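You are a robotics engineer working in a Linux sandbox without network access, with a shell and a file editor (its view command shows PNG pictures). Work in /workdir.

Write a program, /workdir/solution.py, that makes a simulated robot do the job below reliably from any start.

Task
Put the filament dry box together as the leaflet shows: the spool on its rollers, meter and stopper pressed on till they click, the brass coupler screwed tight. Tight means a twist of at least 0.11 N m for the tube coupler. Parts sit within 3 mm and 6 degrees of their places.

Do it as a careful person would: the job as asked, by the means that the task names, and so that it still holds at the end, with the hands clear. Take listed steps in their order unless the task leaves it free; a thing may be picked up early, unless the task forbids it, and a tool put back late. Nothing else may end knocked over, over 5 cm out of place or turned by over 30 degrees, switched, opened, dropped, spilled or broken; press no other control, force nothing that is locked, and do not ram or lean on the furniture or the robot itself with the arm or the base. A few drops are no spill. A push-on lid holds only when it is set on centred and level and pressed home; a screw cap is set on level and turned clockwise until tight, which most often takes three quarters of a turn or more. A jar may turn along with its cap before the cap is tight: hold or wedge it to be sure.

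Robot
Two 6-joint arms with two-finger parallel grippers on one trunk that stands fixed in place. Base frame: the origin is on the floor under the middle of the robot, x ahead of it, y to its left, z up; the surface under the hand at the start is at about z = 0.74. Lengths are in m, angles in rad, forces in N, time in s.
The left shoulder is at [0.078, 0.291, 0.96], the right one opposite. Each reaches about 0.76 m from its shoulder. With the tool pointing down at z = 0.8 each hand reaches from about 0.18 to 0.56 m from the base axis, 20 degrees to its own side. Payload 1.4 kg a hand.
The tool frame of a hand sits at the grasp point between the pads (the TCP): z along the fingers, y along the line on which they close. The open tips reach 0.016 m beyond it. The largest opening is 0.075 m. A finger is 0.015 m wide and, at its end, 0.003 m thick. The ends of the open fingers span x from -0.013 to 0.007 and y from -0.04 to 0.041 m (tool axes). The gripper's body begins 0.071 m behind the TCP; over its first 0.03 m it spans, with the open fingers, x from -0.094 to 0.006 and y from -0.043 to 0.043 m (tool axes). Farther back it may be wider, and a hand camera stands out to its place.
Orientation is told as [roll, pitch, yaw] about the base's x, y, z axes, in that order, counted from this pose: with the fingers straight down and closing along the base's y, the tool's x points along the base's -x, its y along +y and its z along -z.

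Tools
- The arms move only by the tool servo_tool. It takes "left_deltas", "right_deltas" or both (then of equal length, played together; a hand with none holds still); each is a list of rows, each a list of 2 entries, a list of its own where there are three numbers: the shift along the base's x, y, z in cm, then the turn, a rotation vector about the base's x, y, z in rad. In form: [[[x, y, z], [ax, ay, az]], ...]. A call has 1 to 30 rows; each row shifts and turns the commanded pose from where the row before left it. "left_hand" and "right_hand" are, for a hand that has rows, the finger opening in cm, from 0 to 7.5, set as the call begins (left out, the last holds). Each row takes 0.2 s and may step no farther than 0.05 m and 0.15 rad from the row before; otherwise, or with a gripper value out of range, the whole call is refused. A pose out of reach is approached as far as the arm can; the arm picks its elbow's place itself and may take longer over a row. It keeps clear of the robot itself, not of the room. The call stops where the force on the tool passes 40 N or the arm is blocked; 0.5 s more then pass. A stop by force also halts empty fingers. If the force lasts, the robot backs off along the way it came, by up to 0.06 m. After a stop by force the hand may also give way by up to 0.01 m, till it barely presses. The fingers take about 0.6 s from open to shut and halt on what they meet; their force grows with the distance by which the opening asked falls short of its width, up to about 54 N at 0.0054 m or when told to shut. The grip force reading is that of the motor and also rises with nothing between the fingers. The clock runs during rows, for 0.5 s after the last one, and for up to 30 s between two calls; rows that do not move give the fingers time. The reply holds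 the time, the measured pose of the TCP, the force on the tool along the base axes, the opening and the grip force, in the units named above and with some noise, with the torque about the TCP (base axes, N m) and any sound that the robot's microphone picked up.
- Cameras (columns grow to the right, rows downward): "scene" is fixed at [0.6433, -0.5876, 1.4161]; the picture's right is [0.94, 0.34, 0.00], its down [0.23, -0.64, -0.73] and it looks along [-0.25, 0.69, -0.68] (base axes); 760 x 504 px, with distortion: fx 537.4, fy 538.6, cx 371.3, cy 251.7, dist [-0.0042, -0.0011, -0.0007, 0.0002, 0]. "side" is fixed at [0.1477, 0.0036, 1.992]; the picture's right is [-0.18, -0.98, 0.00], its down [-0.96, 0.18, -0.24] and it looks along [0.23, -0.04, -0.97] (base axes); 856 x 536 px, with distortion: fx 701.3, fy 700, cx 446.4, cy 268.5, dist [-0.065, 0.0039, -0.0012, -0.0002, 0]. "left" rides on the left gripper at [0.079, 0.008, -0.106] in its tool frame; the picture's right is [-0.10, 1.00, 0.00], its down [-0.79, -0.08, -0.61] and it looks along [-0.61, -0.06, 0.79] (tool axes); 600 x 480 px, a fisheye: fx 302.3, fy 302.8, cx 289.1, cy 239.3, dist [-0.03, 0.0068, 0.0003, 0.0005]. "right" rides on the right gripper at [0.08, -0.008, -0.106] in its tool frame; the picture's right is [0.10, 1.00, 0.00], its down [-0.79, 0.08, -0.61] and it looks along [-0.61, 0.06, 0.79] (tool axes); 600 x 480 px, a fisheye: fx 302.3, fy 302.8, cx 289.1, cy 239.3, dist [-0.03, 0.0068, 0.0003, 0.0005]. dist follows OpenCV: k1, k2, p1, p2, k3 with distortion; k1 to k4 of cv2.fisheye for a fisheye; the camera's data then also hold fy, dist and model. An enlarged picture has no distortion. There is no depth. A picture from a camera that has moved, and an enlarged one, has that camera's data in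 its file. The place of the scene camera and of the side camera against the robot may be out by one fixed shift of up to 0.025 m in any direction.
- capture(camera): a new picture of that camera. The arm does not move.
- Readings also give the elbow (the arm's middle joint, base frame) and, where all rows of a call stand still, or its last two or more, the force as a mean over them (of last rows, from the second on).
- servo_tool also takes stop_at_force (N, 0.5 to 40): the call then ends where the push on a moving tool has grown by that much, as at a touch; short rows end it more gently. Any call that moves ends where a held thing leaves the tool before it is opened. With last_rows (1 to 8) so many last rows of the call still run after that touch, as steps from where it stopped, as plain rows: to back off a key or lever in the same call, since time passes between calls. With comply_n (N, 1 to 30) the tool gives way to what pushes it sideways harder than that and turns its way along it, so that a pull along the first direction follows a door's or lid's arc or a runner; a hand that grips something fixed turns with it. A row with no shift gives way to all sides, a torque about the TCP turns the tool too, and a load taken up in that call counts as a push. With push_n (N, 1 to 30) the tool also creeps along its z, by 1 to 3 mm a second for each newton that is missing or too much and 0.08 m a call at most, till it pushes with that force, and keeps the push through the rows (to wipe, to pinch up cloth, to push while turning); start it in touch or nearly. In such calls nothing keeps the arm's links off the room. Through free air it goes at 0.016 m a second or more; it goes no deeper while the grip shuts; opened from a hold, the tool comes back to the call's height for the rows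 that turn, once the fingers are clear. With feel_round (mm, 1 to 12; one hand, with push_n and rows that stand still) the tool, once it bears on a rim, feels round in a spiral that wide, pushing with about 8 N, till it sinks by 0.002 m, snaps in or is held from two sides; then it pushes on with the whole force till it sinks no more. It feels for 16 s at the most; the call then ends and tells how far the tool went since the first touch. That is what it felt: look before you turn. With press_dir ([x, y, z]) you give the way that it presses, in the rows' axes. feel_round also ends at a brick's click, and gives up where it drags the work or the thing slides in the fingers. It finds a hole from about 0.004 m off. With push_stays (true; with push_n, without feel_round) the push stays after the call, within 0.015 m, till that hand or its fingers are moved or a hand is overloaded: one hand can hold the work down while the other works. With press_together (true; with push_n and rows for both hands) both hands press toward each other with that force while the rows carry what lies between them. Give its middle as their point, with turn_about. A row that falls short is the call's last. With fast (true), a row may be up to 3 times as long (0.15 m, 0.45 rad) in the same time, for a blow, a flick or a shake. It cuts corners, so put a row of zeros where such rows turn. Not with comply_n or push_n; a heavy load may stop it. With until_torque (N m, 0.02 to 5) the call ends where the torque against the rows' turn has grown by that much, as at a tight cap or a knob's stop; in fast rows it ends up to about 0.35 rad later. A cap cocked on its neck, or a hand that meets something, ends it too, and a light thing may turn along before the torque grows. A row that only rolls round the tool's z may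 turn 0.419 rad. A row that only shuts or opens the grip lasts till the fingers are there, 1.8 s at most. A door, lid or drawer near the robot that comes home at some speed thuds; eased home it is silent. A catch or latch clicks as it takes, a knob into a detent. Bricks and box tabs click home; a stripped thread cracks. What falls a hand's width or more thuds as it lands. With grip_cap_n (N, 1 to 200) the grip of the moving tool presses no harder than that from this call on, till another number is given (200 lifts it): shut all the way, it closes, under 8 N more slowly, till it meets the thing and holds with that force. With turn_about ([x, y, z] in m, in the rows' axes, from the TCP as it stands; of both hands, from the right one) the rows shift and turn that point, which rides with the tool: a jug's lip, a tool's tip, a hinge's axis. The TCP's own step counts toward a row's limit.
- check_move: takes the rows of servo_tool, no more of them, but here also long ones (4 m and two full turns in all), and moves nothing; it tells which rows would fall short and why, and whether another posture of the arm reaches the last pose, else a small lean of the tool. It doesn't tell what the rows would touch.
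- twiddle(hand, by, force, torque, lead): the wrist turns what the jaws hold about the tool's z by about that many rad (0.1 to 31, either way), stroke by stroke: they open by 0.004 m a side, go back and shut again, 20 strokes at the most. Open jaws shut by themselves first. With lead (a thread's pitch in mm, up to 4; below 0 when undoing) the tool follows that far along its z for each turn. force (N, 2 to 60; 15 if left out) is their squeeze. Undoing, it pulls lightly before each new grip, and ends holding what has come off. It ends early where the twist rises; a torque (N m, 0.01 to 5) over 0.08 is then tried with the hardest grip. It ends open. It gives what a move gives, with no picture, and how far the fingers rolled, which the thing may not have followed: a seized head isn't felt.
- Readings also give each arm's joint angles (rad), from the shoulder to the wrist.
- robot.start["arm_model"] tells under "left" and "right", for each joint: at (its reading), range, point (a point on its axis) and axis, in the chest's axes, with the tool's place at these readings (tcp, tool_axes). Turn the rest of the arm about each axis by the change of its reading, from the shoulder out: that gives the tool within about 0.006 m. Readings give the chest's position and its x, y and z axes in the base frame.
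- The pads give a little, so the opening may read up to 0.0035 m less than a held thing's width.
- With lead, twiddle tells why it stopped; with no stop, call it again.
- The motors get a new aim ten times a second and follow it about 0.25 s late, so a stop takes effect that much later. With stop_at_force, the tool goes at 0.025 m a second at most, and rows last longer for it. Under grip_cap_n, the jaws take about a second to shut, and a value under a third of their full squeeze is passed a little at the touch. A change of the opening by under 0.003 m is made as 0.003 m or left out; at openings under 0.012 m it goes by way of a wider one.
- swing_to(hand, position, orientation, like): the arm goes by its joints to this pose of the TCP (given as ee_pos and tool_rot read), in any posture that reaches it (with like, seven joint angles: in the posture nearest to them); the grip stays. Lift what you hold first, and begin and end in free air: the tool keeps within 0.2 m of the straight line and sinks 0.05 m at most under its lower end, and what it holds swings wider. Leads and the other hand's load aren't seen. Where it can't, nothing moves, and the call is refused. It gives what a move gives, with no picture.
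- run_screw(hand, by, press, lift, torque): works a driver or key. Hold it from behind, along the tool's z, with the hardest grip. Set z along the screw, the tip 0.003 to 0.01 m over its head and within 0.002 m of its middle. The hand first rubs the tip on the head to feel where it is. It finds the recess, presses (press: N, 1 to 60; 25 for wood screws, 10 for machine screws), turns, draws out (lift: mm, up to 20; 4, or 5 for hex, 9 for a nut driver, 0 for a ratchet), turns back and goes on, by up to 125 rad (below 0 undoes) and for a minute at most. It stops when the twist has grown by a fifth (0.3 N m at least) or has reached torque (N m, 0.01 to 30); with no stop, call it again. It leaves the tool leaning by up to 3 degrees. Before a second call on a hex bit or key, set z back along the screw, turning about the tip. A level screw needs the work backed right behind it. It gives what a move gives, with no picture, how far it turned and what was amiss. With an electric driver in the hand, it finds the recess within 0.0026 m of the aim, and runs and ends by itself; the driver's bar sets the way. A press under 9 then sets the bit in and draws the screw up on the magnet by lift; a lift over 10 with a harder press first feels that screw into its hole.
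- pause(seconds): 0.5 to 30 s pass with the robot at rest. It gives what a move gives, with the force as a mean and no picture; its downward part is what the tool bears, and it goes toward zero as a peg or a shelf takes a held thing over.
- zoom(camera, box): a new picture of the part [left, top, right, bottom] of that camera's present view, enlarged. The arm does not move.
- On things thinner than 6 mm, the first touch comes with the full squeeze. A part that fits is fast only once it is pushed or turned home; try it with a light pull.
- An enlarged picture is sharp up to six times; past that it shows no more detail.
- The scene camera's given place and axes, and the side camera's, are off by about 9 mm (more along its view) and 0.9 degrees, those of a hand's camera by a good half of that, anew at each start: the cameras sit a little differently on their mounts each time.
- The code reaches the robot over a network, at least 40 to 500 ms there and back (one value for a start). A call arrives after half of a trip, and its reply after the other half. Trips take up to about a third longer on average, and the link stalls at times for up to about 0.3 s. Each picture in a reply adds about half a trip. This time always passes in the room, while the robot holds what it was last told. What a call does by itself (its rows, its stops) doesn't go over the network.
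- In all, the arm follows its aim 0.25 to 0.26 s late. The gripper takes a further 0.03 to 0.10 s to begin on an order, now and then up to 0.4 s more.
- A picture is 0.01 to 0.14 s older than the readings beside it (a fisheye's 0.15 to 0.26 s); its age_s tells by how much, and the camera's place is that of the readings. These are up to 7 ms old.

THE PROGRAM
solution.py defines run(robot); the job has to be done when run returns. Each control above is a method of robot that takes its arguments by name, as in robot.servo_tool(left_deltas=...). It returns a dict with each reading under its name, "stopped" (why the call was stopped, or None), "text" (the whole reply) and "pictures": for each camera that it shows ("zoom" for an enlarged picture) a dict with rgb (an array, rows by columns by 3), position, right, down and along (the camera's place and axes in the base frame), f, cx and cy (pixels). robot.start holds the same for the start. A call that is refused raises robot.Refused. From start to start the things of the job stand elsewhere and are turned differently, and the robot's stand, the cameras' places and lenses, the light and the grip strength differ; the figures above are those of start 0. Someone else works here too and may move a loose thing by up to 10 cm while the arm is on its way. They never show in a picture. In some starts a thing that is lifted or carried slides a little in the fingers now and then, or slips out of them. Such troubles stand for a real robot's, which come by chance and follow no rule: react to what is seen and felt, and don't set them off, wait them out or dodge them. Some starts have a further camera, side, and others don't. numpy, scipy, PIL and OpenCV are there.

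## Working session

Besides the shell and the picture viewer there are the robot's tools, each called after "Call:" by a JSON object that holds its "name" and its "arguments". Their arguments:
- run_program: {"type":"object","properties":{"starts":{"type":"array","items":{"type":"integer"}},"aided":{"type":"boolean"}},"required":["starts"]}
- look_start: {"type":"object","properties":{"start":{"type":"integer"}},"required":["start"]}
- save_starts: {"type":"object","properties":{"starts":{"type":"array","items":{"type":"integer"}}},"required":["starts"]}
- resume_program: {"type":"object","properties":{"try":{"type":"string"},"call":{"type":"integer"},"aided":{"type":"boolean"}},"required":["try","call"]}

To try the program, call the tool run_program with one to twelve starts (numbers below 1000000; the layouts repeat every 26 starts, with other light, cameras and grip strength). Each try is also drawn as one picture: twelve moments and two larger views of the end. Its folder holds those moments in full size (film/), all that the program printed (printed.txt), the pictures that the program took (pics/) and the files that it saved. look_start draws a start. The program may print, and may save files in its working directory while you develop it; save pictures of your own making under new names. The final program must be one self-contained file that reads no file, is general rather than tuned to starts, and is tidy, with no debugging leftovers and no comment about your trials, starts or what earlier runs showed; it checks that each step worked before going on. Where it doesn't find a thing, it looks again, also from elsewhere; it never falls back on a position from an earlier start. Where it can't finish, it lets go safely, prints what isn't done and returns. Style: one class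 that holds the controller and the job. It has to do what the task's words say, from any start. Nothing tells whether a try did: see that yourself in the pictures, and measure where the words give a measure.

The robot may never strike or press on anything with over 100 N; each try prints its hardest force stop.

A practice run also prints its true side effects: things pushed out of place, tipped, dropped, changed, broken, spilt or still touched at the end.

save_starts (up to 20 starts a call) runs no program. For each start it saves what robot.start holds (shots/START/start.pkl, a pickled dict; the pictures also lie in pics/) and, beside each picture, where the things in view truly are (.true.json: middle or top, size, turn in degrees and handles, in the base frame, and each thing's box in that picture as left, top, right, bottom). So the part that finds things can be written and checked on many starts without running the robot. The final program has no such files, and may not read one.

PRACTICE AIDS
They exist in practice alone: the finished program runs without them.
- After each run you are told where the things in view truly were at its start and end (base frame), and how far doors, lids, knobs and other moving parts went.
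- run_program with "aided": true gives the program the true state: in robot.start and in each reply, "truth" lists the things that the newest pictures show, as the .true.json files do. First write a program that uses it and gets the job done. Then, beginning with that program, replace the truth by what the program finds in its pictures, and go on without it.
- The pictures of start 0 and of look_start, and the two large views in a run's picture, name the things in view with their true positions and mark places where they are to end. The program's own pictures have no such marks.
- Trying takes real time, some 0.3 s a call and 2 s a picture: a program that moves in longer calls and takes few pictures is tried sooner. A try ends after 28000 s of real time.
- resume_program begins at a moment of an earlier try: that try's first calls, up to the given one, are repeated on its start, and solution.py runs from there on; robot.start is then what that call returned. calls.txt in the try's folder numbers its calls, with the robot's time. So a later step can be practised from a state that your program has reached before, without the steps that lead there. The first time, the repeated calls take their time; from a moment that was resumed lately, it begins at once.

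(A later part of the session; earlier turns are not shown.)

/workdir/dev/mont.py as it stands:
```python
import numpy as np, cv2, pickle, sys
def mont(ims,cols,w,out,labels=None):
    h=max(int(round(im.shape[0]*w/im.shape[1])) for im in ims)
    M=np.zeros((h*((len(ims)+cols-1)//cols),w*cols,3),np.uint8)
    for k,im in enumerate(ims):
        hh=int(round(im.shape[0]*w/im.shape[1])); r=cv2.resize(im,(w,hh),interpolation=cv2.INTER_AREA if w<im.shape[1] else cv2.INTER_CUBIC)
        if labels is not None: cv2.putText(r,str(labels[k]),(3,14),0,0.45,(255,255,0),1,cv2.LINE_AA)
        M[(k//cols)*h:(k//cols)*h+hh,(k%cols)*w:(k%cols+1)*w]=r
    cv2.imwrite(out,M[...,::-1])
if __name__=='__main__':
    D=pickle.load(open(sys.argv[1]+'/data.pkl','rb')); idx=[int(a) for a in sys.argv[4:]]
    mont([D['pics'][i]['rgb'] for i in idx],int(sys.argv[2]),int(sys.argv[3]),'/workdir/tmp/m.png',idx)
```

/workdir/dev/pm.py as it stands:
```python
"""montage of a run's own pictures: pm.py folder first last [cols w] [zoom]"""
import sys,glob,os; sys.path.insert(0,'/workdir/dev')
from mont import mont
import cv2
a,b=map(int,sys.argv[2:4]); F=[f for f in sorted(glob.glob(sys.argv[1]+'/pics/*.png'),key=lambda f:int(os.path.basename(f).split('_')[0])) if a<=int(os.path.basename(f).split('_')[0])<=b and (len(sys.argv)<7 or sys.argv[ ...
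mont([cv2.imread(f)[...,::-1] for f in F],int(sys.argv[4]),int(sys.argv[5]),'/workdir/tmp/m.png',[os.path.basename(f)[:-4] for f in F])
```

View /workdir/tmp/m.png

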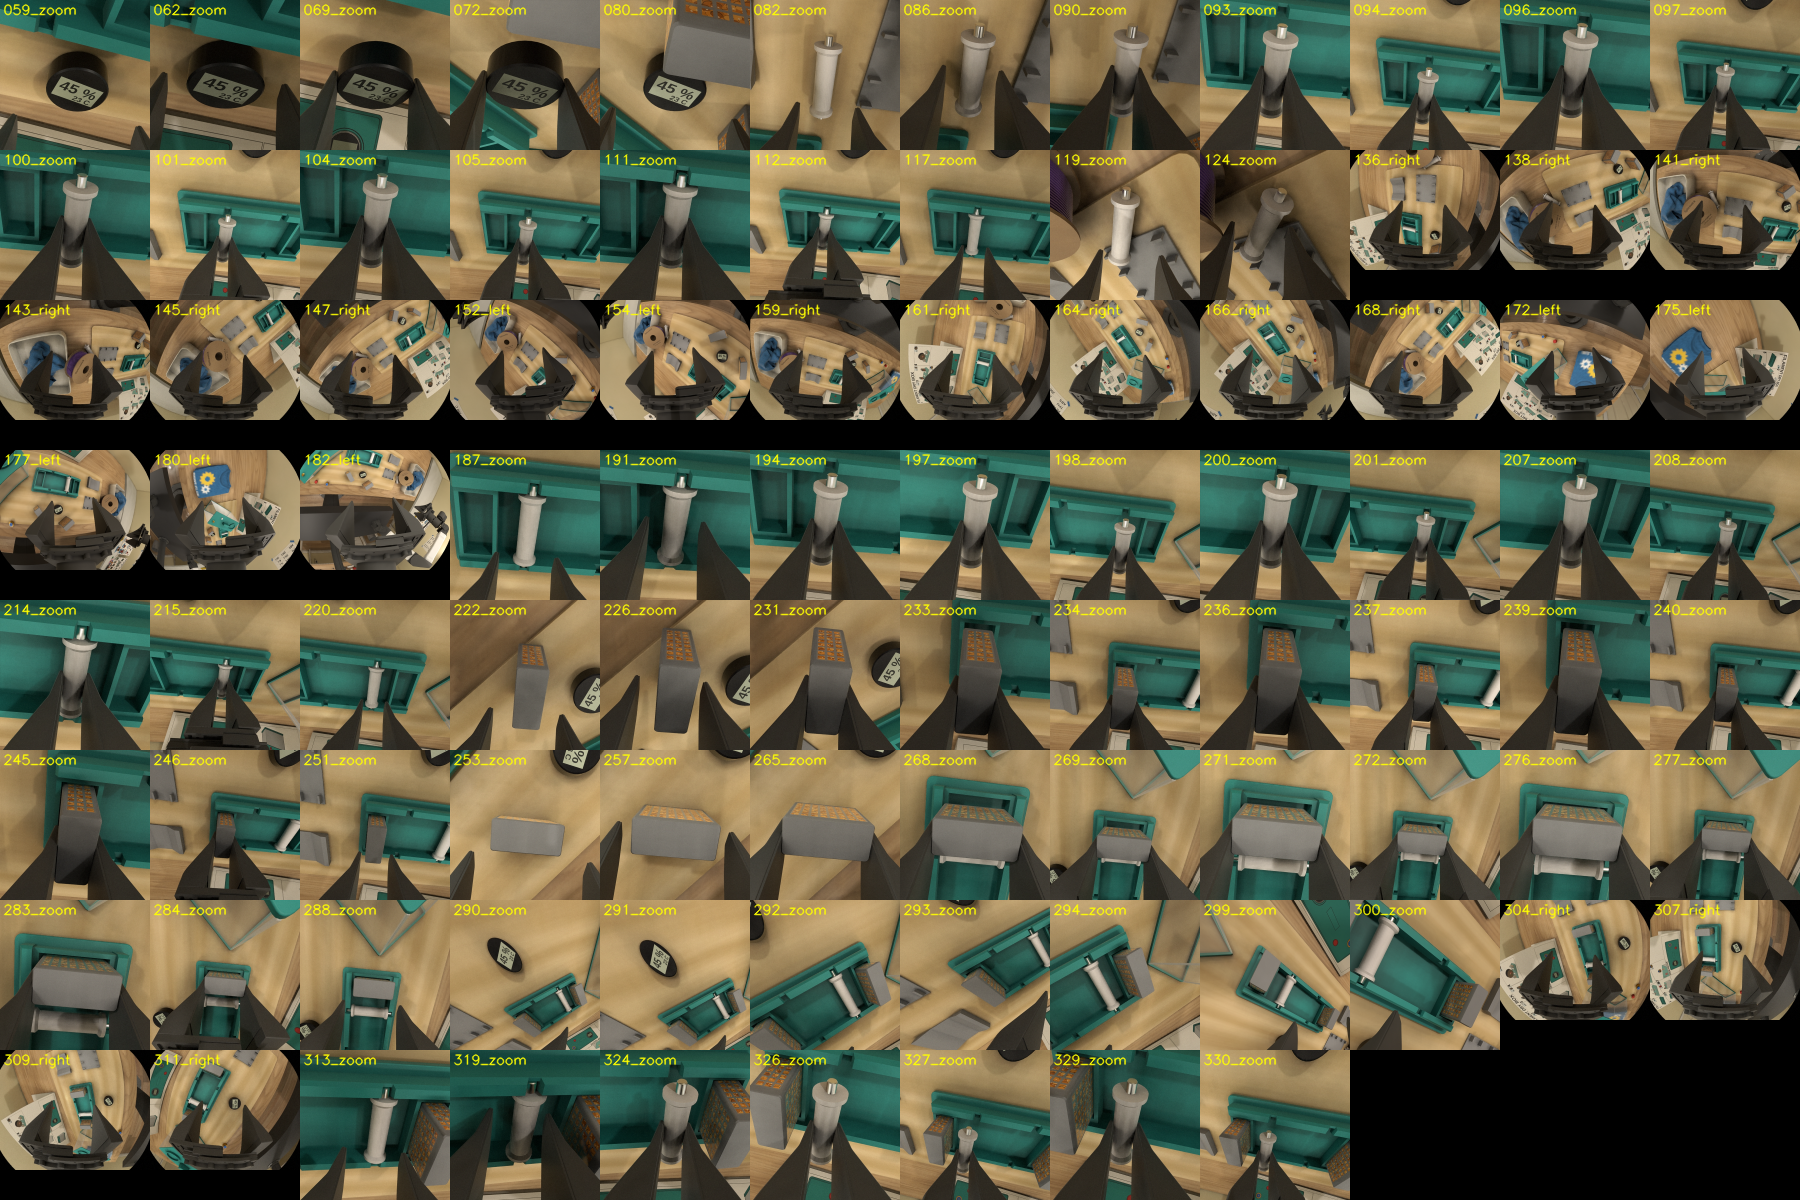

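```bash
cd /workdir && cat src/f_search.py; python3 dev/pm.py runs/038_start110 119 147 4 420
```

```text
# ---------------------------------------------------------------- searching by colour

WOOD_COLOURED = ("lit granule", "lit card")
LARGE = 0.35        # things of this size lie flat on the table
HOLE_SHADE = 0.8    # the middle of the stopper's open end is darker than this share of its rim


def spots_in(area, spacing):
    return block(*(np.arange(low, high, spacing) for low, high in area.T), (BOARD + 0.014,))


def open_sight(view):
    """Which pixels of a view are covered neither by the hand nor by the rim of the lens."""
    if view.open is None:
        height, width = view.rgb.shape[:2]
        grid = np.stack(np.meshgrid(np.arange(3, width, 6), np.arange(3, height, 6)), -1)
        rays = sight_lines(view.lens, grid.reshape(-1, 2))
        free = (rays[:, 2] > np.cos(58 * DEG)) & ~hidden(view.pose[:3, 3], carry(view.pose, rays), view.blockers)
        free = cv2.erode(free.reshape(grid.shape[:2]).astype(np.uint8), np.ones((3, 3)))
        view.open = cv2.resize(free, (width, height), interpolation=cv2.INTER_NEAREST)
    return view.open


def depth_map(view, others):
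    """Distance from the camera to the (shape, pose) pairs, for each pixel of a view."""
    height, width = view.rgb.shape[:2]
    grid = np.stack(np.meshgrid(np.arange(2, width, 4), np.arange(2, height, 4)), -1)
    depths = first_hits(view.pose[:3, 3], sight_lines(view.lens, grid.reshape(-1, 2)) @ view.pose[:3, :3].T, others)
    depths = np.minimum(depths, 9).reshape(grid.shape[:2]).astype(np.float32)
    return cv2.resize(cv2.erode(depths, np.ones((2, 2))), (width, height), interpolation=cv2.INTER_NEAREST)


def colour_volumes(views, paints, axes, others):
    """For each paint and each voxel (z, x, y) of a grid, the share of the views in which the voxel shows that paint."""
    floor = np.stack(np.meshgrid(*axes[:2], [0], indexing="ij"), -1)[:, :, 0].astype(np.float32)
    votes = np.zeros((len(axes[2]), *floor.shape[:2], len(paints)), np.float32)
    weights = np.full((*votes.shape[:3], 1), 5, np.float32)
    for view in views:
        tones = np.log(cv2.GaussianBlur(view.rgb.astype(np.float32), (0, 0), 1.05) + 4) - view.tone
        layers = [likeness(tones, PAINT_NAMES.index(paint)) for paint in paints] + [open_sight(view) * depth_map(view, others)]
        layers = np.dstack(layers).astype(np.float32)
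        for k, height in enumerate(axes[2]):
            local = carry((inverse(view.pose) @ shift(Z * height)).astype(np.float32), floor)
            shown = cv2.remap(layers, project(view.lens, local).astype(np.float32), None, cv2.INTER_NEAREST)
            distances = length(local)[..., None]
            weight = (distances < shown[..., -1:]) * (local[..., 2:] > 0.02) / (0.04 + distances ** 2)
            votes[k] += weight * shown[..., :-1]
            weights[k] += weight
    return np.ascontiguousarray(np.moveaxis(votes / weights, -1, 0))


@functools.lru_cache
def templates(name, rest):
    """For each paint of a resting thing, points about it with the share of the views from above that show them so."""
    kind, tilt = KINDS[name], KINDS[name].rests[rest][0]
    corners = carry(tilt, kind.shape.corners)
    low, high = corners.min(0), corners.max(0)
    points = np.random.default_rng(0).uniform(low - kind.voxel * (X + Y) * 2.5, high + kind.voxel * (2.5 - Z), (6000, 3))
    seen = []
    for k in range(14):
        eye = (low + high) / 2 + turn(Z * k * 2.4) @ turn(Y * 0.23 * np.sqrt(k)) @ Z * 0.4
        local = carry(inverse(tilt), np.r_[[eye], points])
        seen.append(cast(kind.shape, local[0], unit(local[1:] - local[0]))[1])
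    seen, result = np.array(seen), []
    for paint in kind.paints:
        shares = np.mean(seen == PAINT_NAMES.index(paint.split()[-1]), 0, np.float32)
        unlike = (shares < 0.3 * shares.max()) & (np.mean(seen < 0, 0) < (0.35 if paint in WOOD_COLOURED else 2))
        chosen = np.r_[np.flatnonzero(shares >= 0.65 * shares.max())[:50], np.flatnonzero(unlike)[:80]]
        result.append((points[chosen] - Z * low[2], shares[chosen]))
    return shift(-Z * low[2]) @ tilt, result


def concordance(volume, cells, shares, size):
    """For each place of a template in a volume, how well the two agree: 1 if fully, 0 if not at all."""
    total, squares, products = np.zeros((3, *size), np.float32)
    for (i, j, k), share in zip(cells, shares - shares.mean()):
        window = volume[k, i:i + size[0], j:j + size[1]]
        total += window
        squares += window * window
        products += share * window
    return 2 * products / (squares - 2 * shares.mean() * total + shares @ shares + 1e-3)


def search(kind, views, area, levels, others=()):
    """Likely poses of a kind of thing that rests at one of the levels, the best first."""
    rests = [templates(kind.name, rest) for rest in range(len(kind.rests))]
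    every = np.concatenate([points for _, paints in rests for points, _ in paints])
    pad = int(length(every[:, :2]).max() / kind.voxel) + 1
    axes = [np.arange(low - pad * kind.voxel, high + pad * kind.voxel, kind.voxel) for low, high in area.T]
    axes.append(np.arange(min(levels), max(levels) + every[:, 2].max() + kind.voxel, kind.voxel))
    volumes = colour_volumes(views, kind.paints, axes, others)
    size, found = np.array(volumes.shape[2:]) - 2 * pad, []
    for number, ((_, yaws), (rest, paints)) in enumerate(zip(kind.rests, rests)):
        for yaw, level in itertools.product(yaws, levels):
            frame, scores = standing(Z * level, yaw * DEG), -0.12 * (number > 0) - 0.05 * (level > levels[0])
            for volume, (points, shares) in zip(volumes, paints):
                cells = np.round((carry(frame, points) - Z * axes[2][0]) / kind.voxel).astype(int) + [pad, pad, 0]
                scores = scores + concordance(volume, cells, shares, size) / len(paints)
            peaks = np.argwhere((scores == cv2.dilate(scores, np.ones((7, 7)))) & (scores > 0.15))
            found += [Record(score=scores[i, j], pose=shift([axes[0][i + pad], axes[1][j + pad], 0]) @ frame @ rest)
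                      for i, j in peaks]
    return sorted(found, key=lambda guess: -guess.score)[:1500]


def distinct(guesses, apart, turned=np.pi):
    """The guesses without those that lie as near to a better one as the given distance and angle."""
    kept = []
    for guess in guesses:
        if not any(length(guess.pose[:3, 3] - other.pose[:3, 3]) < apart
                   and np.trace(guess.pose[:3, :3].T @ other.pose[:3, :3]) >= 1 + 2 * np.cos(turned) - 1e-6 for other in kept):
            kept.append(guess)
            if len(kept) == 30:
                break
    return kept


def best_views(views, points, others, count):
    """The views that show most of some points, from nearby and from different sides."""
    usable = []
    for view in views:
        eye, shown = view.pose[:3, 3], points[in_picture(view, points, 8)]
        share = np.sum(~hidden(eye, shown, [*view.blockers, *others])) / len(points)
        if share > 0.2:
            usable.append(Record(view=view, direction=unit(eye - points.mean(0)), merit=share / length(eye - points.mean(0))))
    chosen = []
    while usable and len(chosen) < count:
        best = usable.pop(int(np.argmax([each.merit for each in usable])))
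        chosen.append(best.view)
        for each in usable:
            each.merit *= min(1, 0.5 + length(each.direction - best.direction))
    return chosen


def candidates(kind, views, area, levels, things, tries=16):
    """Poses of a kind of thing whose colours and edges the views show where no known thing is, the best first."""
    others = [(thing.kind.shape, thing.pose) for thing in things]
    solids = [solid for thing in things for solid in placed(thing.kind.solids, thing.pose)]
    guesses = search(kind, views, area, levels, others)
    if guesses:
        cores = carry_each(np.array([guess.pose for guess in guesses]), kind.core)
        guesses = list(itertools.compress(guesses, clearance(cores, np.zeros(cores.shape[1]), solids) > -0.008))
    grain, found = kind.voxel / MM, []
    spread = np.array([2 * kind.voxel] * 3 + [0.12] * 3)
    if kind.size > LARGE:
        spread[2:5] = 0.001, 0.002, 0.002
    for guess in distinct(guesses, 4 * kind.voxel, 28 * DEG)[:tries]:
        if guess.score > 0.55 * guesses[0].score:
            chosen = best_views(views, carry(guess.pose, kind.core), others, 4)
            result = fit(kind.shape, guess.pose, chosen, spread,
                         (2.5 * grain, 1.6 * grain, grain, 3, 2.5), 160, others=others)
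            result.score = result.support + 0.5 * guess.score
            found.append(result)
            for view in chosen:
                view.blurs.clear()
    return sorted(found, key=lambda result: -result.score)


def is_upside_down(stopper, views):
    """Whether views show the stopper's hole at the end that a pose has as its top."""
    ends = [np.c_[radius * ring(24), np.full(24, end * 7.7)] * MM for end in (1, -1) for radius in (2.5, 6.7)]
    evidence = 0
    for view in views:
        top, top_rim, bottom, bottom_rim = brightness(view, stopper, ends)
        eye = carry(inverse(stopper), view.pose[:3, 3])
        facing = np.sign(eye[2]) * max(abs(unit(eye)[2]) - 0.3, 0) / length(eye) ** 2
        evidence += facing * (HOLE_SHADE - (top / top_rim if eye[2] > 0 else bottom / bottom_rim))
    return evidence > 0


def reads_upside_down(meter, views):
    """Whether views show the blank corner of the meter's display opposite to where a pose has it."""
    corner = block(np.linspace(-11, -4, 8), np.linspace(-6, -2.5, 4), (8,)) * MM
    blank, written = sum((brightness(view, meter, [corner, corner * [-1, -1, 1]]) for view in views), np.zeros(2))
    return blank < written
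```

View /workdir/tmp/m.png

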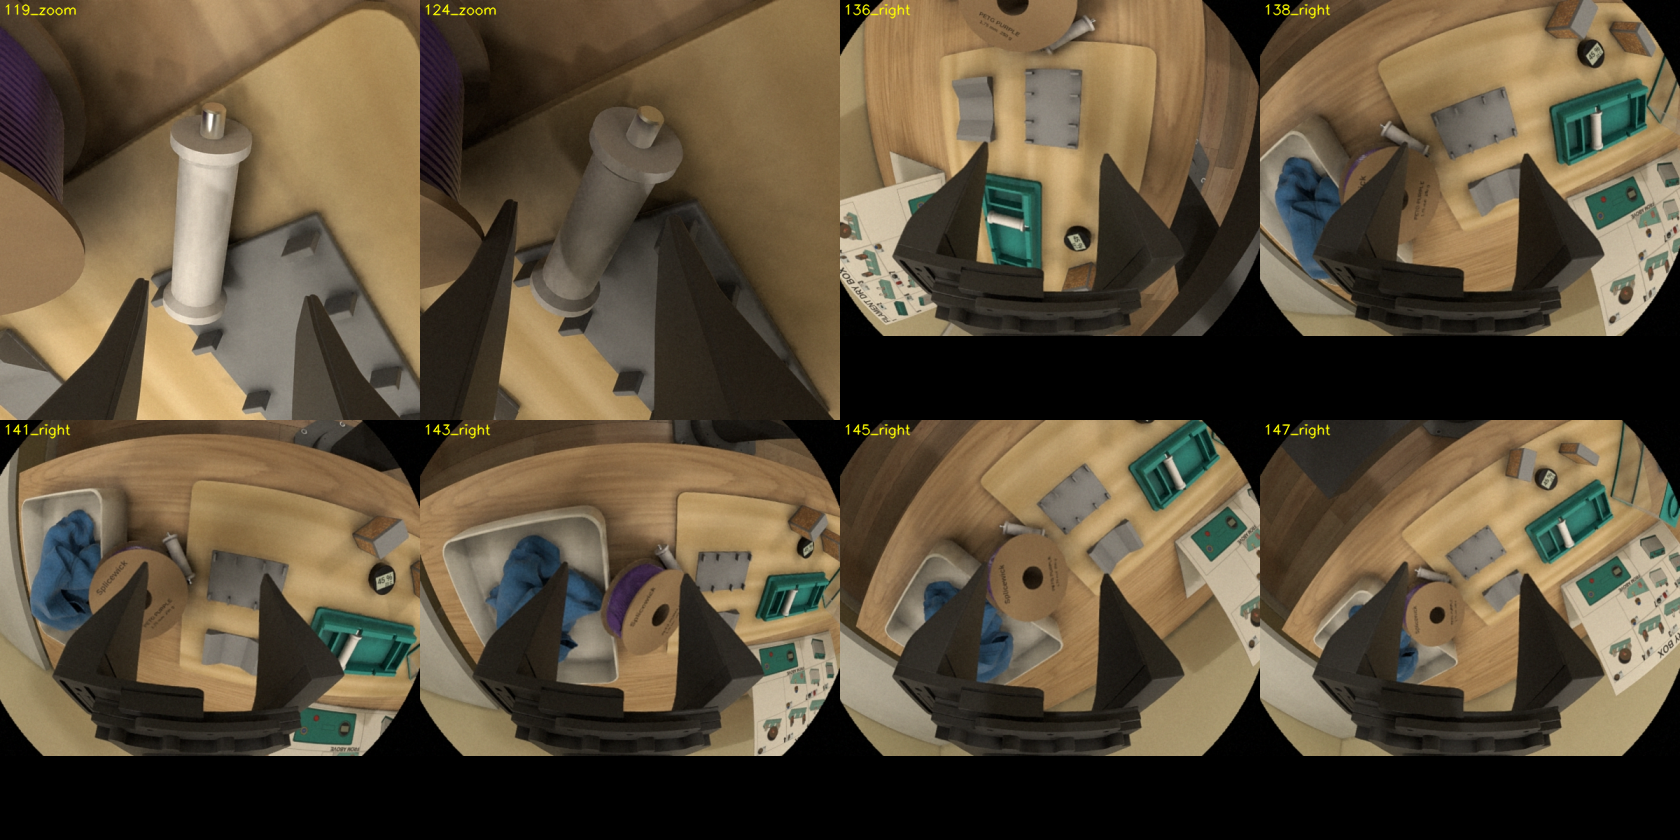

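View /workdir/runs/038_start106/film.png

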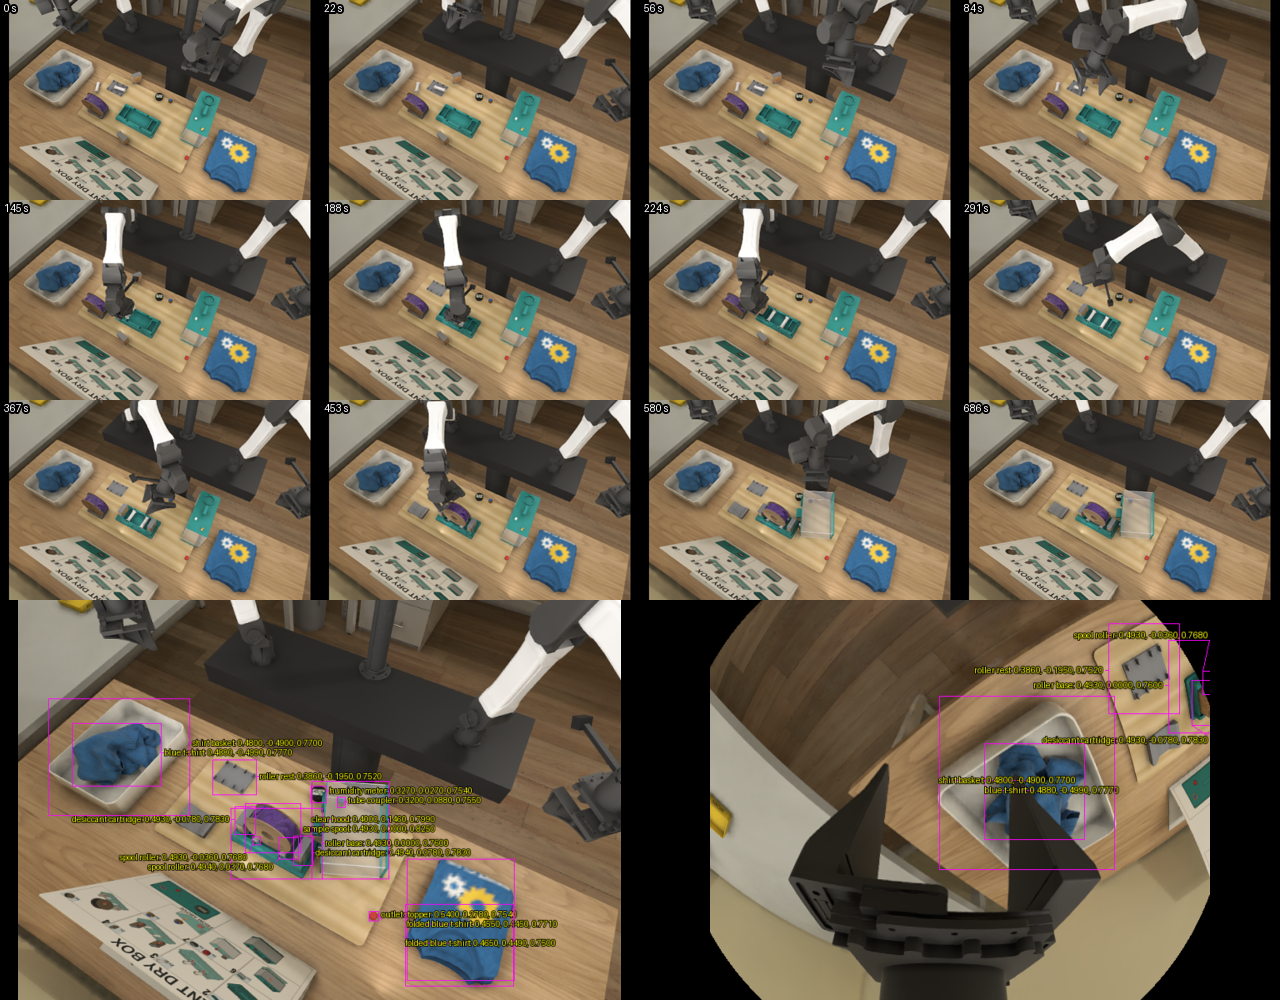

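```bash
cd /workdir && cat src/c_models.py; cat bak/sol_topple.py; cat dev/devjob.py | head -120
```

```text
# ---------------------------------------------------------------- the kit and the gripper (mm)

def base_solids():
    solids = [("teal", slab(102, 48, 6, (0, 7)))]
    for s in (-1, 1):
        for x0, x1, c0, c1 in ((-95, -39.4, 2, 1.5), (-32.6, 32.6, 1.5, 1.5), (39.4, 95, 1.5, 2)):
            solids.append(("teal", np.r_[block((x0, x1), (s * 31, s * 40), (1, 25)),
                                         block((x0 + c0, x1 - c1), (s * 31, s * 38), (28.8,))]))
        solids += [("teal", block((-95, 95), (s * 31, s * 40), (1, 19))),
                   ("teal", block((-95, 95), (s * 38, s * 40), (1, 24.9))),
                   ("teal", block((s * 62, s * 65.5), (-31, 31), (1, 23.7))),
                   ("teal", block((s * 90.5, s * 94), (-31, 31), (1, 23.7)))]
        solids += [("teal", block((e * 62, e * 94), (s * 26.5, s * 31), (1, 23.7))) for e in (-1, 1)]
    return solids


def hood_shape(teal):
    solids = [(teal, slab(99, 44, 4, (140.3, 143))),
              (teal, np.r_[slab(21.8, 6.8, 2, (142, 165)), slab(20.3, 5.3, 1, (166.8,))]),
              ("white", lathe([(4.9, 143), (4.9, 150.2), (3.9, 151.2)], (46, -22), 20)),
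              ("brass", lathe([(5, 143), (5, 150), (4, 151)], (76, 16), 20))]
    ring = lathe([(20.8, 142), (20.8, 149.3), (24.3, 142), (24.3, 149.3)], (-62, 0), 24).reshape(4, 24, 3)
    solids += [(teal, np.r_[ring[:, k - 1], ring[:, k]]) for k in range(24)]
    for s in (-1, 1):
        solids += [(teal, block((-98.6, 98.6), (s * 41.2, s * 44), (0, 6))),
                   (teal, block((s * 96.3, s * 98.7), (-43.9, 43.9), (0, 6)))]
    return shape(*solids)


def both_ends(*solids):
    return [(paint, points * [1, 1, s]) for paint, points in solids for s in (-1, 1)]


def basket_shape():
    rim = [slab(145 - inset, 115 - inset, 20 - inset, (0,)) for inset in (0, 4.5)]
    order = np.argsort(np.arctan2(rim[0][:, 1], rim[0][:, 0]))
    outer, inner = rim[0][order], rim[1][order]
    walls = [np.array([outer[k - 1], outer[k], inner[k - 1], inner[k]]) for k in range(len(order))]
    return shape(*[("paper", np.r_[wall, wall + Z * 60]) for wall in walls])


SPOOL = [("purple", lathe([(53.7, -19.5), (53.7, 19.5)], sides=48)),
         *both_ends(("card", lathe([(60, 19.5), (60, 22)], sides=48)), ("black", lathe([(16, 0), (16, 22.05)], sides=24)))]
CARTRIDGE = [("grey", np.r_[slab(11, 25, 2, (-27.8, 27.8)), slab(9.8, 23.8, 1, (-29, 29))]),
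             ("granule", block((-11.05, 11.05), (-21.4, 21.4), (-22.1, 22.1))),
             ("granule", block((-7.25, 7.25), (-25.05, 25.05), (-22.1, 22.1)))]
LEAFLET_SLANT = 30 * DEG
SHAPES = {
    "leaflet": shape(("paper", carry(spin(Y * LEAFLET_SLANT), block((0, 3), (-210, 210), (1, 297))))),
    "basket": basket_shape(),
    "board": shape(("pale", slab(285, 150, 8, (0, 6))), ("grey", block((147, 243), (-110, -42), (5, 8.5))),
                   *[("grey", np.r_[block((156, 244), (50, 110), (5, 9)), block(end, (50, 110), (21,))])
                     for end in ((156, 159), (241, 244))]),
    "base": shape(*base_solids()),
    "loaded base": shape(*base_solids(), *[(paint, points[:, [0, 2, 1]] + Z * 79) for paint, points in SPOOL],
                         *[(paint, points + [x, 0, 36.5]) for paint, points in CARTRIDGE for x in (-78, 78)]),
    "hood": hood_shape("teal"),
    "fallen hood": hood_shape("green"),
    "roller": shape(("white", lathe([(8, -25), (8, 25)], sides=24)),
                    *both_ends(("white", lathe([(8, 24), (10.5, 26.5), (10.5, 29.6)], sides=24)),
                               ("any", lathe([(2.3, 27), (2.3, 36.5)], sides=16)))),
    "spool": shape(*SPOOL),
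    "cartridge": shape(*CARTRIDGE),
    "meter": shape(("black", lathe([(20.35, -8), (20.35, 7), (19.35, 8)])),
                   ("display", block((-15.1, 15.1), (-8.75, 8.75), (0, 8.05)))),
    "stopper": shape(("red", lathe([(8.5, -7.7), (8.5, 6.2), (7, 7.7)])), ("any", lathe([(5.2, -7.75), (5.2, 0)], sides=24))),
    "coupler": shape(("brass", lathe([(10.7, -9), (10.7, 3)])), ("blue", lathe([(6, 3), (6, 7.5)])),
                     ("blue", lathe([(7, 7), (7, 9)])), ("any", lathe([(2, 8), (2, 9.02)], sides=24))),
}
FINGER_SECTIONS = ((16, -4.1, 5.3, -0.3, 2), (14.5, -5.5, 6.5, -0.35, 2.5), (-13, -30, 6.8, 0.66, 7.5),
                   (-53.7, -66.1, 6.6, 3.25, 24.8))      # z, back x, front x, inner y, outer y
PALM = shape(("finger", block((-96, 9), (-70, 70), (-85, -50))), ("finger", lathe([(30, -200), (30, -80)], (-44, 0), 12)))
STAND = shape(("finger", block((-100, 162), (-420, 420), (790, 857))))


@functools.lru_cache
def fingers_shape(opening):
    half = opening / 2 / MM
    solids = []
    for s in (-1, 1):
        cuts = [block((back, front), (s * (half + inner), s * (half + outer)), (z,))
                for z, back, front, inner, outer in FINGER_SECTIONS]
        solids += [("finger", np.concatenate(cuts[:3])), ("finger", np.concatenate(cuts[2:]))]
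    return shape(*solids)

import sys; sys.path.insert(0,'/workdir/dev')
from devjob import *
class T(Dev):
    def topple(s):
        hood=s.things['hood']
        taking=s.access(hood,[s.grounded(hood)],'take'); out=[]
        for sg in(1,-1):
            F=shift(Z*0.06)@hood.pose@shift(Z*.153)@spin(harness.X*sg*35*DEG)@shift(-Z*.153)
            p=s.joined(hood,taking,s.access(hood,[F],'take'),s.board); p.F=F
            away=-F[:3,2]@unit(s.things['base'].pose[:3,3]-hood.pose[:3,3]); p.cost-=3*away; out.append(p)
        p=cheapest(out); s.grasp(p); arm=p.arm; s.lift(arm); s.glide(arm,shift(Z*.04)@true_tool(arm))
        s.glide(arm,p.F@inverse(arm.grasp)); s.check_hold(arm)
        arm.held=None; arm.load=0; s.grip(arm,OPEN); s.back_off(arm,Z*.04); s.robot.pause(seconds=1); s.lost.append(hood); s.log('DROPPED')
    def assemble(s):
        s.survey(); s.clear_up(); s.topple(); s.install(s.things['hood'])
def run(robot):
    sys.stdout=open('log.txt','w',buffering=1)
    job=T(Tap(robot))
    try: job.run()
    except Exception: traceback.print_exc(file=sys.stdout)
    finally: job.robot.save(); job.save('end'); print('CPU',time.process_time())
"""logging subclass + checkpoints"""
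from harness import *
import harness, io
class P(pickle.Pickler):
    def persistent_id(s,o):
        if isinstance(o,Record) and 'voxel' in vars(o): return o.name
class U(pickle.Unpickler):
    def persistent_load(s,p): return KINDS[p]
def mm(v): return np.round(np.asarray(v)*1000,1)
_fit=harness.fit; LAST=[None]
def fit_logged(*a,**k):
    LAST[0]=_fit(*a,**k); return LAST[0]
harness.fit=fit_logged
_cand=harness.candidates
def cand_logged(kind,views,area,levels,things,*a):
    t0=time.process_time(); r=_cand(kind,views,area,levels,things,*a)
    print('    cand',kind.name,len(levels),'levels',f'{time.process_time()-t0:.0f}s',[(round(c.support*100),round(c.score*100),mm(c.pose[:3,3]).round().astype(int).tolist()) for c in r[:3]]); return r
harness.candidates=cand_logged
class Dev(DryBoxJob):
    verbose=1
    def log(s,*a): print(f'[{s.robot.n} {s.robot.t:.0f}s]',*a)
    def save(s,tag):
        d={k:v for k,v in vars(s).items() if k not in('robot','reply','heard','_v','_press')}
        for v in s.views: v.blurs={}
        if tag!='survey': d['views']=[]
        d['_n']=s.robot.n; d['_truth']=s.robot.truth
        P(open(f'state_{tag}.pkl','wb')).dump(d); s.log('checkpoint',tag)
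    @classmethod
    def resume(cls,tap,path):
        s=cls.__new__(cls); d=U(open(path,'rb')).load(); tap.n=d.pop('_n'); tap.truth={**d.pop('_truth'),**tap.truth}
        vars(s).update(d); s.robot=tap; s.heard=''; s.reply=tap.start
        for t in s.things.values(): t.fast=getattr(t,'fast',False); t.turned=getattr(t,'turned',0.)
        for a in s.arms: a.mishaps=getattr(a,'mishaps',[]); a.adrift=getattr(a,'adrift',False)
        return s
    def shot(s,tag,view,items):
        cv2.imwrite(f'o_{s.robot.n:04d}_{tag}.jpg',overlay(view,items)[...,::-1])
    def refit(s,thing,view,*a,**k):
        p=thing.pose; r=super().refit(thing,view,*a,**k); f=LAST[0]
        s.log('  refit',thing.name,f'sup {f.support:.2f} seen {f.seen:.2f} moved',mm(between(p,f.pose)))
        s.shot(thing.name.replace(' ',''),view,[(thing.kind.shape,f.pose)]); return r
    def best_fit(s,*a):
        LAST[0]=r=super().best_fit(*a); return r
    def sight_fingers(s,arm,views):
        r=super().sight_fingers(arm,views); s.log('  fingers',arm.name,f'{r:.2f}',mm(between(arm.reported_mount,arm.mount))); return r
    def orient(s,thing,views):
        p=thing.pose; super().orient(thing,views); a=length(between(p,thing.pose)[3:])/DEG
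        if a>1: s.log('  ORIENT',thing.name,f'by {a:.0f} now {np.arccos(np.clip(thing.pose[2,2],-1,1))/DEG:.0f}',[t['tilt'] for t in s.robot.truth.get(thing.name,[])])
    def judge(s,arm,thing):
        r=super().judge(arm,thing); m=s.misfit(thing); s.log('  judge',thing.name,r,mm(m[:2]),f'{m[2]/DEG:.1f}deg',thing.fast,f'{thing.turned:.2f}',s.truth_rel(thing.kind.name)); return r
    def best_poke(s,thing):
        r=super().best_poke(thing); s.log('PRESS',thing.name,r.arm.name,f'cost {r.cost:.2f} tilt {np.arccos(-r.poke[2,2])/DEG:.0f}'); return r
    def entered(s,thing):
        r=super().entered(thing); m=s.misfit(thing); s.log('  entered',r,mm(m[:2]),f'{m[2]/DEG:.1f}deg',s.truth_rel(thing.kind.name)); return r
    def inspect(s,parts):
        s.log('INSPECT',[p.name for p in parts]); return super().inspect(parts)
    def close_up(s,*a):
        s._v=super().close_up(*a); return s._v
    def check_hold(s,arm):
        g=arm.grasp; super().check_hold(arm); f=LAST[0]
        s.log('  hold',f'open {arm.opening*1000:.1f} sup {f.support:.2f} seen {f.seen:.2f} moved',mm(between(g,arm.grasp)))
        s.shot('hold',s._v,[(arm.held.kind.shape,f.pose)])
    def off(s,arm,frame): return mm(arm.held.pose[:3,3]-frame[:3,3])
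    def dip(s,arm,carrier,seat):
        super().dip(arm,carrier,seat); s.log('  dip: off',s.off(arm,carrier.pose@seat),'rim',mm(arm.held.kind.rim))
    def bear_down(s,arm):
        s._press=(true_tool(arm),TIPS)
        try: return super().bear_down(arm)
        finally: s._press=None
    _press=None
    def send(s,arm,*a,**k):
        r=super().send(arm,*a,**k)
        if s._press:
            T,p=s._press; N=true_tool(arm); s.log('   press',mm(carry(N,p)-carry(T,p)),mm(between(T,N)[3:]),'F',arm.force,'T',mm(arm.torque),'lead',mm(arm.command-arm.joints).round())
        return r
    def drive(s,arm,*a,**k):
        p=true_tool(arm); r=super().drive(arm,*a,**k)
        if sys._getframe(1).f_code.co_name=='screw': s.log('  stroke',len(a[0]),mm(between(p,true_tool(arm))),'F',arm.force,'T',mm(arm.torque),s.tr())
        return r
    def tr(s):
        T=s.robot.truth; return [(T[n][0]['yaw'],T[n][0]['centre'][2]) for n in('coupler','hood') if n in T]
    def install(s,thing):
        if is_home(thing) and not s.lost: return
        super().install(thing); s.log('PLACED',thing.name,s.truth_rel(thing.kind.name))
    def settle(s,arm,goal,point=PAD,*a,**k):
        n=s.robot.n; fl=k.get('fall',a[2] if len(a)>2 else Z)
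        def e():
            d=carry(goal,point)-carry(true_tool(arm),point); d[:2]-=fl[:2]/fl[2]*d[2]; return mm(np.r_[d,between(true_tool(arm),goal)[3:]])
        e0=e()
        r=super().settle(arm,goal,point,*a,**k); s.log('  settle',e0[:3],'->',e(),s.robot.n-n,'steps'); return r
    def find(s,thing):
        s.log('FIND',thing.name,mm(thing.pose[:3,3])); super().find(thing); s.log('  found',mm(centre_of(thing)),'z-axis',thing.pose[:3,2].round(2).tolist(),[(t['centre'],t['tilt']) for t in s.robot.truth.get(thing.kind.name,[])])
    def grasp(s,plan):
        thing=plan.thing; t=thing.pose@plan.grip; s.log('TAKE',thing.name,plan.arm.name,f'cost {plan.cost:.2f} width {plan.width*1000:.0f} tilt {np.arccos(-t[2,2])/DEG:.0f} to {plan.carrier.name}'); super().grasp(plan)
    def lower(s,arm,frame,*a):
        n=s.robot.n; super().lower(arm,frame,*a); s.log('  lower: off',s.off(arm,frame),'F',arm.force,s.robot.n-n,'steps')
    def read(s,reply):
        super().read(reply); s.watch()
        t=reply.get('text','')
        if reply.get('stopped') or 'heard' in t or 'out of reach' in t: s.log('  !!',[l.replace('; the commanded pose is now the measured one','.') for l in t.split('\n') if not l.startswith(('left_','right_','chest','t:','left joints','right joints'))])
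    def watch(s):
        old=getattr(s,'_seen',None) or {}; s._seen={k:[np.array(t['centre']) for t in v] for k,v in s.robot.truth.items()}
        busy=[a.held.kind.name for a in s.arms if a.held is not None]; last=getattr(s,'_busy',{}); last.update({b:s.robot.n for b in busy}); s._busy=last
        for k,v in s._seen.items():
            if k in s.things and s.things[k].carrier is not None and k!='hood' or k+' 1' in s.things and s.things[k+' 2'].carrier is not None: continue
            for p in v:
                if k in old and len(old[k])==len(v) and s.robot.n-last.get(k,-9)>1 and min(length(p-o) for o in old[k])>0.006: s.log('  MOVED',k,'to',mm(p),'from',[mm(o).tolist() for o in old[k]])
    def truth_rel(s,name):
        T=s.robot.truth; b=T['base'][0]; B=standing(np.array(b['centre'])-[0,0,.0145],b['yaw']*DEG)
        return [(mm(carry(inverse(B),t['centre'])).tolist(),t['yaw']-b['yaw'],t['tilt']) for t in T.get(name,[])]
def start(robot,state=None):
    sys.stdout=open('log.txt','w',buffering=1)
    tap=Tap(robot); return Dev.resume(tap,state) if state else Dev(tap)
```

```bash
cd /workdir && ls runs/038_start106/pics | grep png | sort -n | tail -48 | tr '\n' ' '; sed -n 225,250p runs/038_start106/calls.txt | tr '\n' ';'; cat tmp/t_cov.py dev/off.py; python3 dev/pm.py runs/038_start106 225 256 4 400
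```

```text
264_zoom.png 265_zoom.png 269_zoom.png 270_zoom.png 274_zoom.png 276_zoom.png 277_zoom.png 278_zoom.png 280_zoom.png 283_zoom.png 286_zoom.png 290_zoom.png 294_left.png 296_left.png 298_left.png 300_left.png 303_left.png 305_left.png 307_left.png 309_left.png 311_left.png 313_left.png 315_left.png 318_left.png 320_left.png 322_left.png 324_left.png 326_left.png 329_left.png 331_left.png 333_left.png 335_left.png 337_left.png 339_left.png 341_left.png 344_left.png 346_left.png 348_left.png 350_left.png 352_left.png 355_left.png 357_left.png 359_left.png 361_left.png 363_left.png 365_left.png 367_left.png 369_left.png 225 427.8 s servo_tool;226 429.0 s servo_tool;227 430.2 s servo_tool;228 431.4 s servo_tool;229 432.6 s servo_tool;230 432.7 s zoom;231 434.5 s zoom;232 436.1 s servo_tool;233 437.7 s servo_tool;234 439.1 s servo_tool;235 439.2 s zoom;236 440.8 s zoom;237 442.1 s servo_tool;238 443.1 s servo_tool;239 445.7 s servo_tool;240 445.8 s zoom;241 451.3 s servo_tool;242 451.4 s zoom;243 451.7 s zoom;244 452.9 s zoom;245 453.9 s zoom;246 463.2 s servo_tool;247 469.8 s servo_tool;248 469.9 s zoom;249 471.9 s servo_tool;250 473.7 s servo_tool;import sys; sys.path[:0]=['/workdir/dev','/workdir/tmp']
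from off import *
rng=np.random.default_rng(int(sys.argv[1])); res=[]
for n in range(int(sys.argv[1]),25,2):
    job=offline(n); job.lost=[]; hood=job.things['hood']
    for name in PARTS[:5]:
        t=job.things[name]; c,s=job.free_seats(t); t.pose=s[0]; t.carrier=c
    P0=hood.pose; k=0
    big=[s for t in job.things.values() if t.name not in('hood',*FASTENED) for s in placed(t.kind.solids,t.pose)]+[placed(job.board.kind.solids,job.board.pose)[-1]]
    for _ in range(200):
        sg=rng.choice([-1,1]); F=standing(P0[:3,3]+np.r_[rng.normal(size=2)*.04,0],heading(P0)+rng.normal()*.4)@shift(-Y*sg*.044)@spin(X*sg*np.pi/2)@shift(Y*sg*.044)
        B=hood.kind.balls
        if clearance(carry(F,B[:,:3])[None],B[:,3],big)[0]<0: continue
        hood.pose=F; t0=time.time(); tk=job.access(hood,[job.grounded(hood)],'take').costs.min()
        try: p=job.plan(hood); r=f'{p.thing.name} {p.arm.name} {p.cost:.1f} {p.carrier.name}'
        except Trouble: r='NONE'; job.lost=[]
        print(n,mm(centre_of(hood)[:2]).round(),'z',F[:2,2].round(1),f'take {tk:.1f}',r,f'{time.time()-t0:.0f}s',flush=True); res.append((np.isfinite(tk),r!='NONE')); k+=1
        if k==2: break
print(np.mean(res,0),len(res))
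"""offline jobs from saved survey states"""
from devjob import *
class NoRobot: n=0; t=0; truth={}; start={}
def offline(s):
    r=NoRobot(); r.truth={}; return Dev.resume(r,f'/workdir/states/{s}.pkl' if not str(s).endswith('pkl') else s)
```

View /workdir/tmp/m.png

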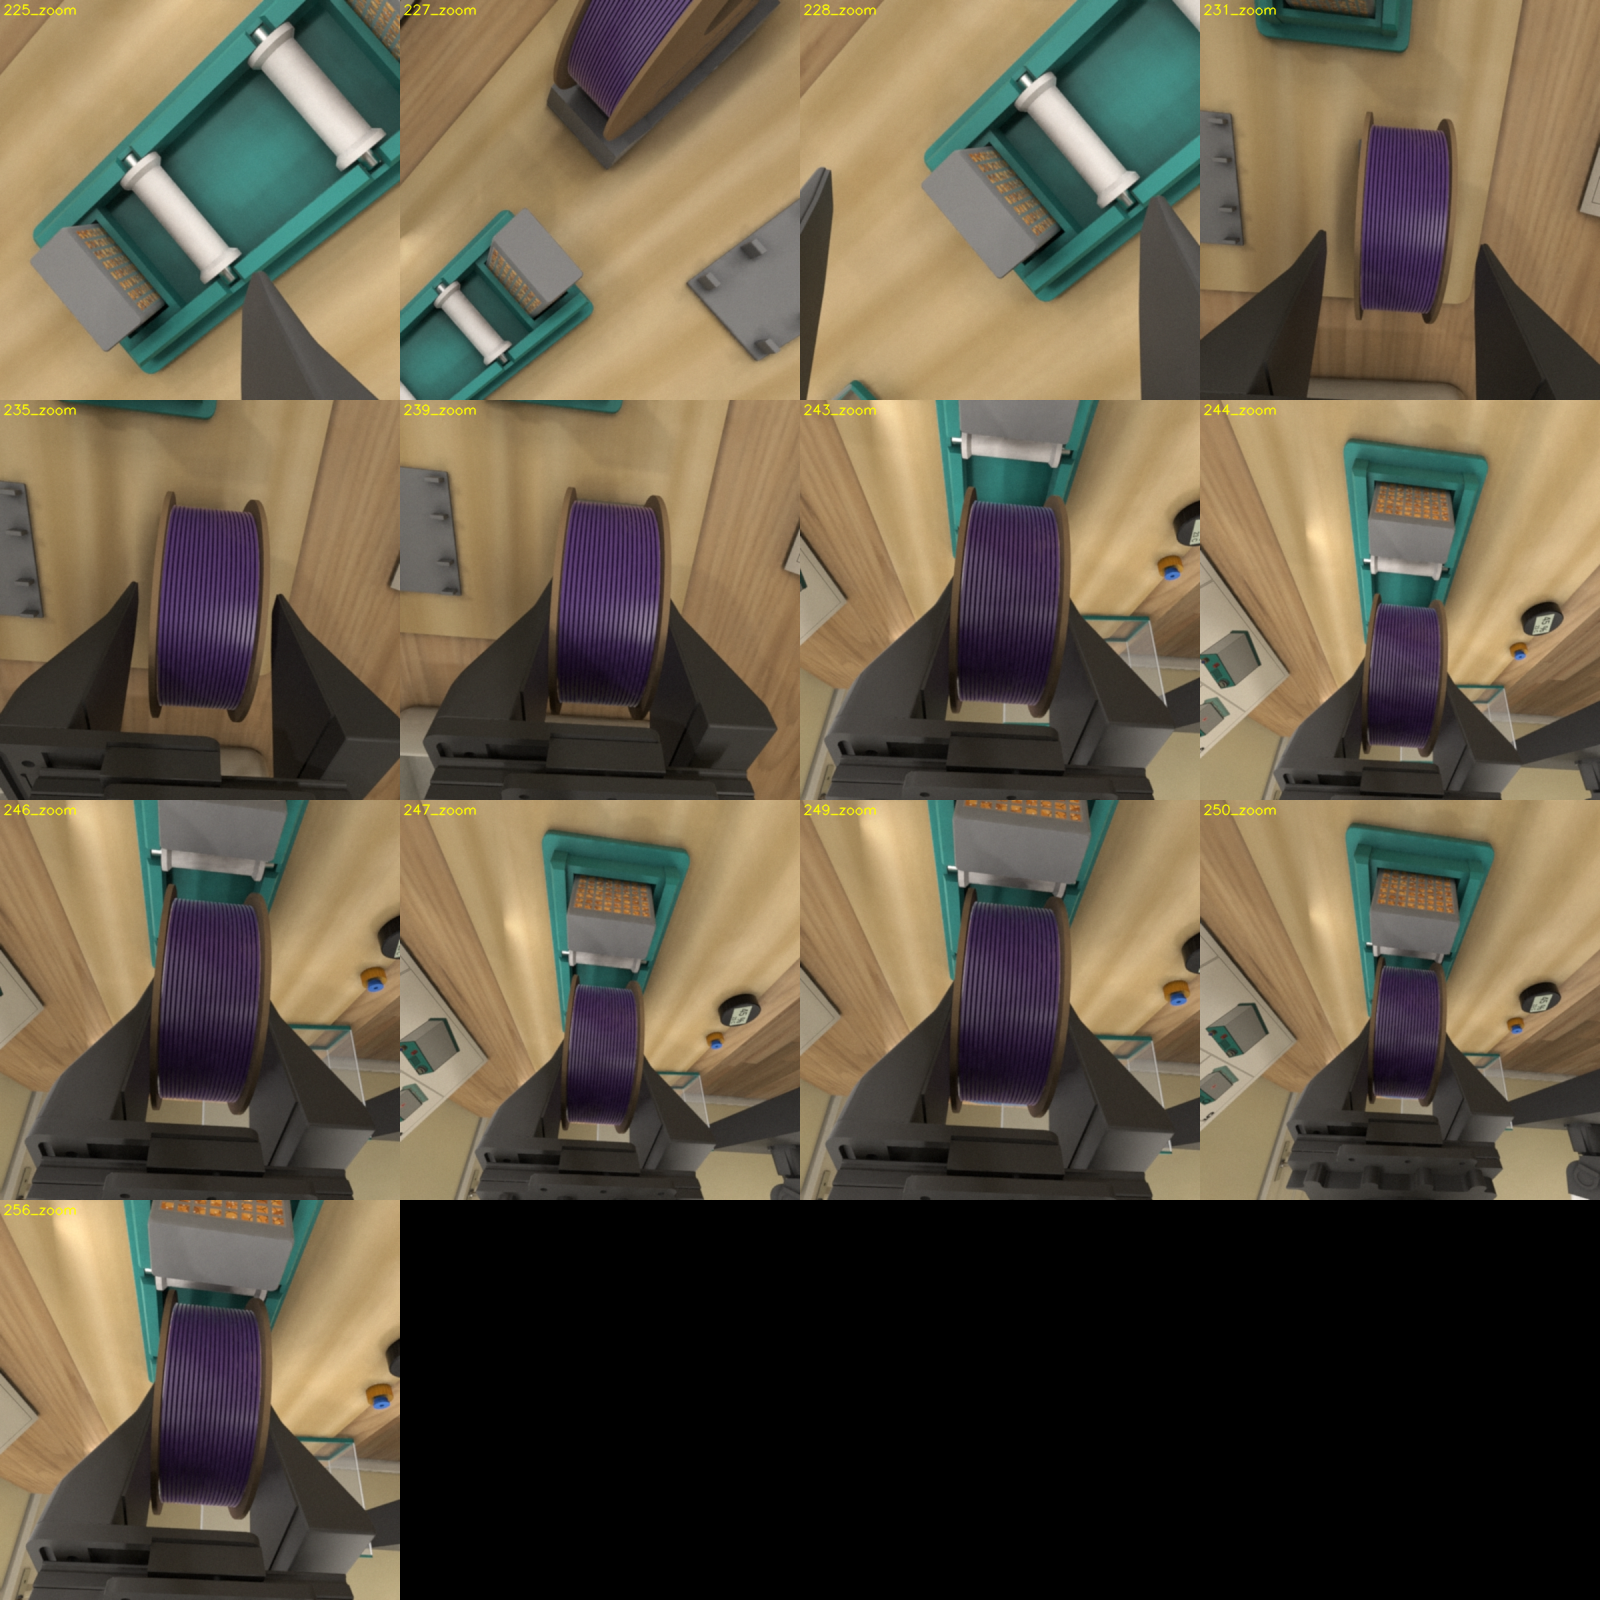

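```bash
cd /workdir && sed -n 250,262p runs/038_start106/calls.txt | tr '\n' ';'; python3 dev/pm.py runs/038_start106 283 305 4 330
```

```text
250 473.7 s servo_tool;251 473.8 s zoom;252 477.6 s servo_tool;253 479.8 s servo_tool;254 479.9 s zoom;255 485.2 s servo_tool;256 486.0 s swing_to;257 489.3 s servo_tool;258 489.4 s capture;259 491.7 s servo_tool;260 491.8 s capture;261 494.5 s servo_tool;262 494.6 s capture;
```

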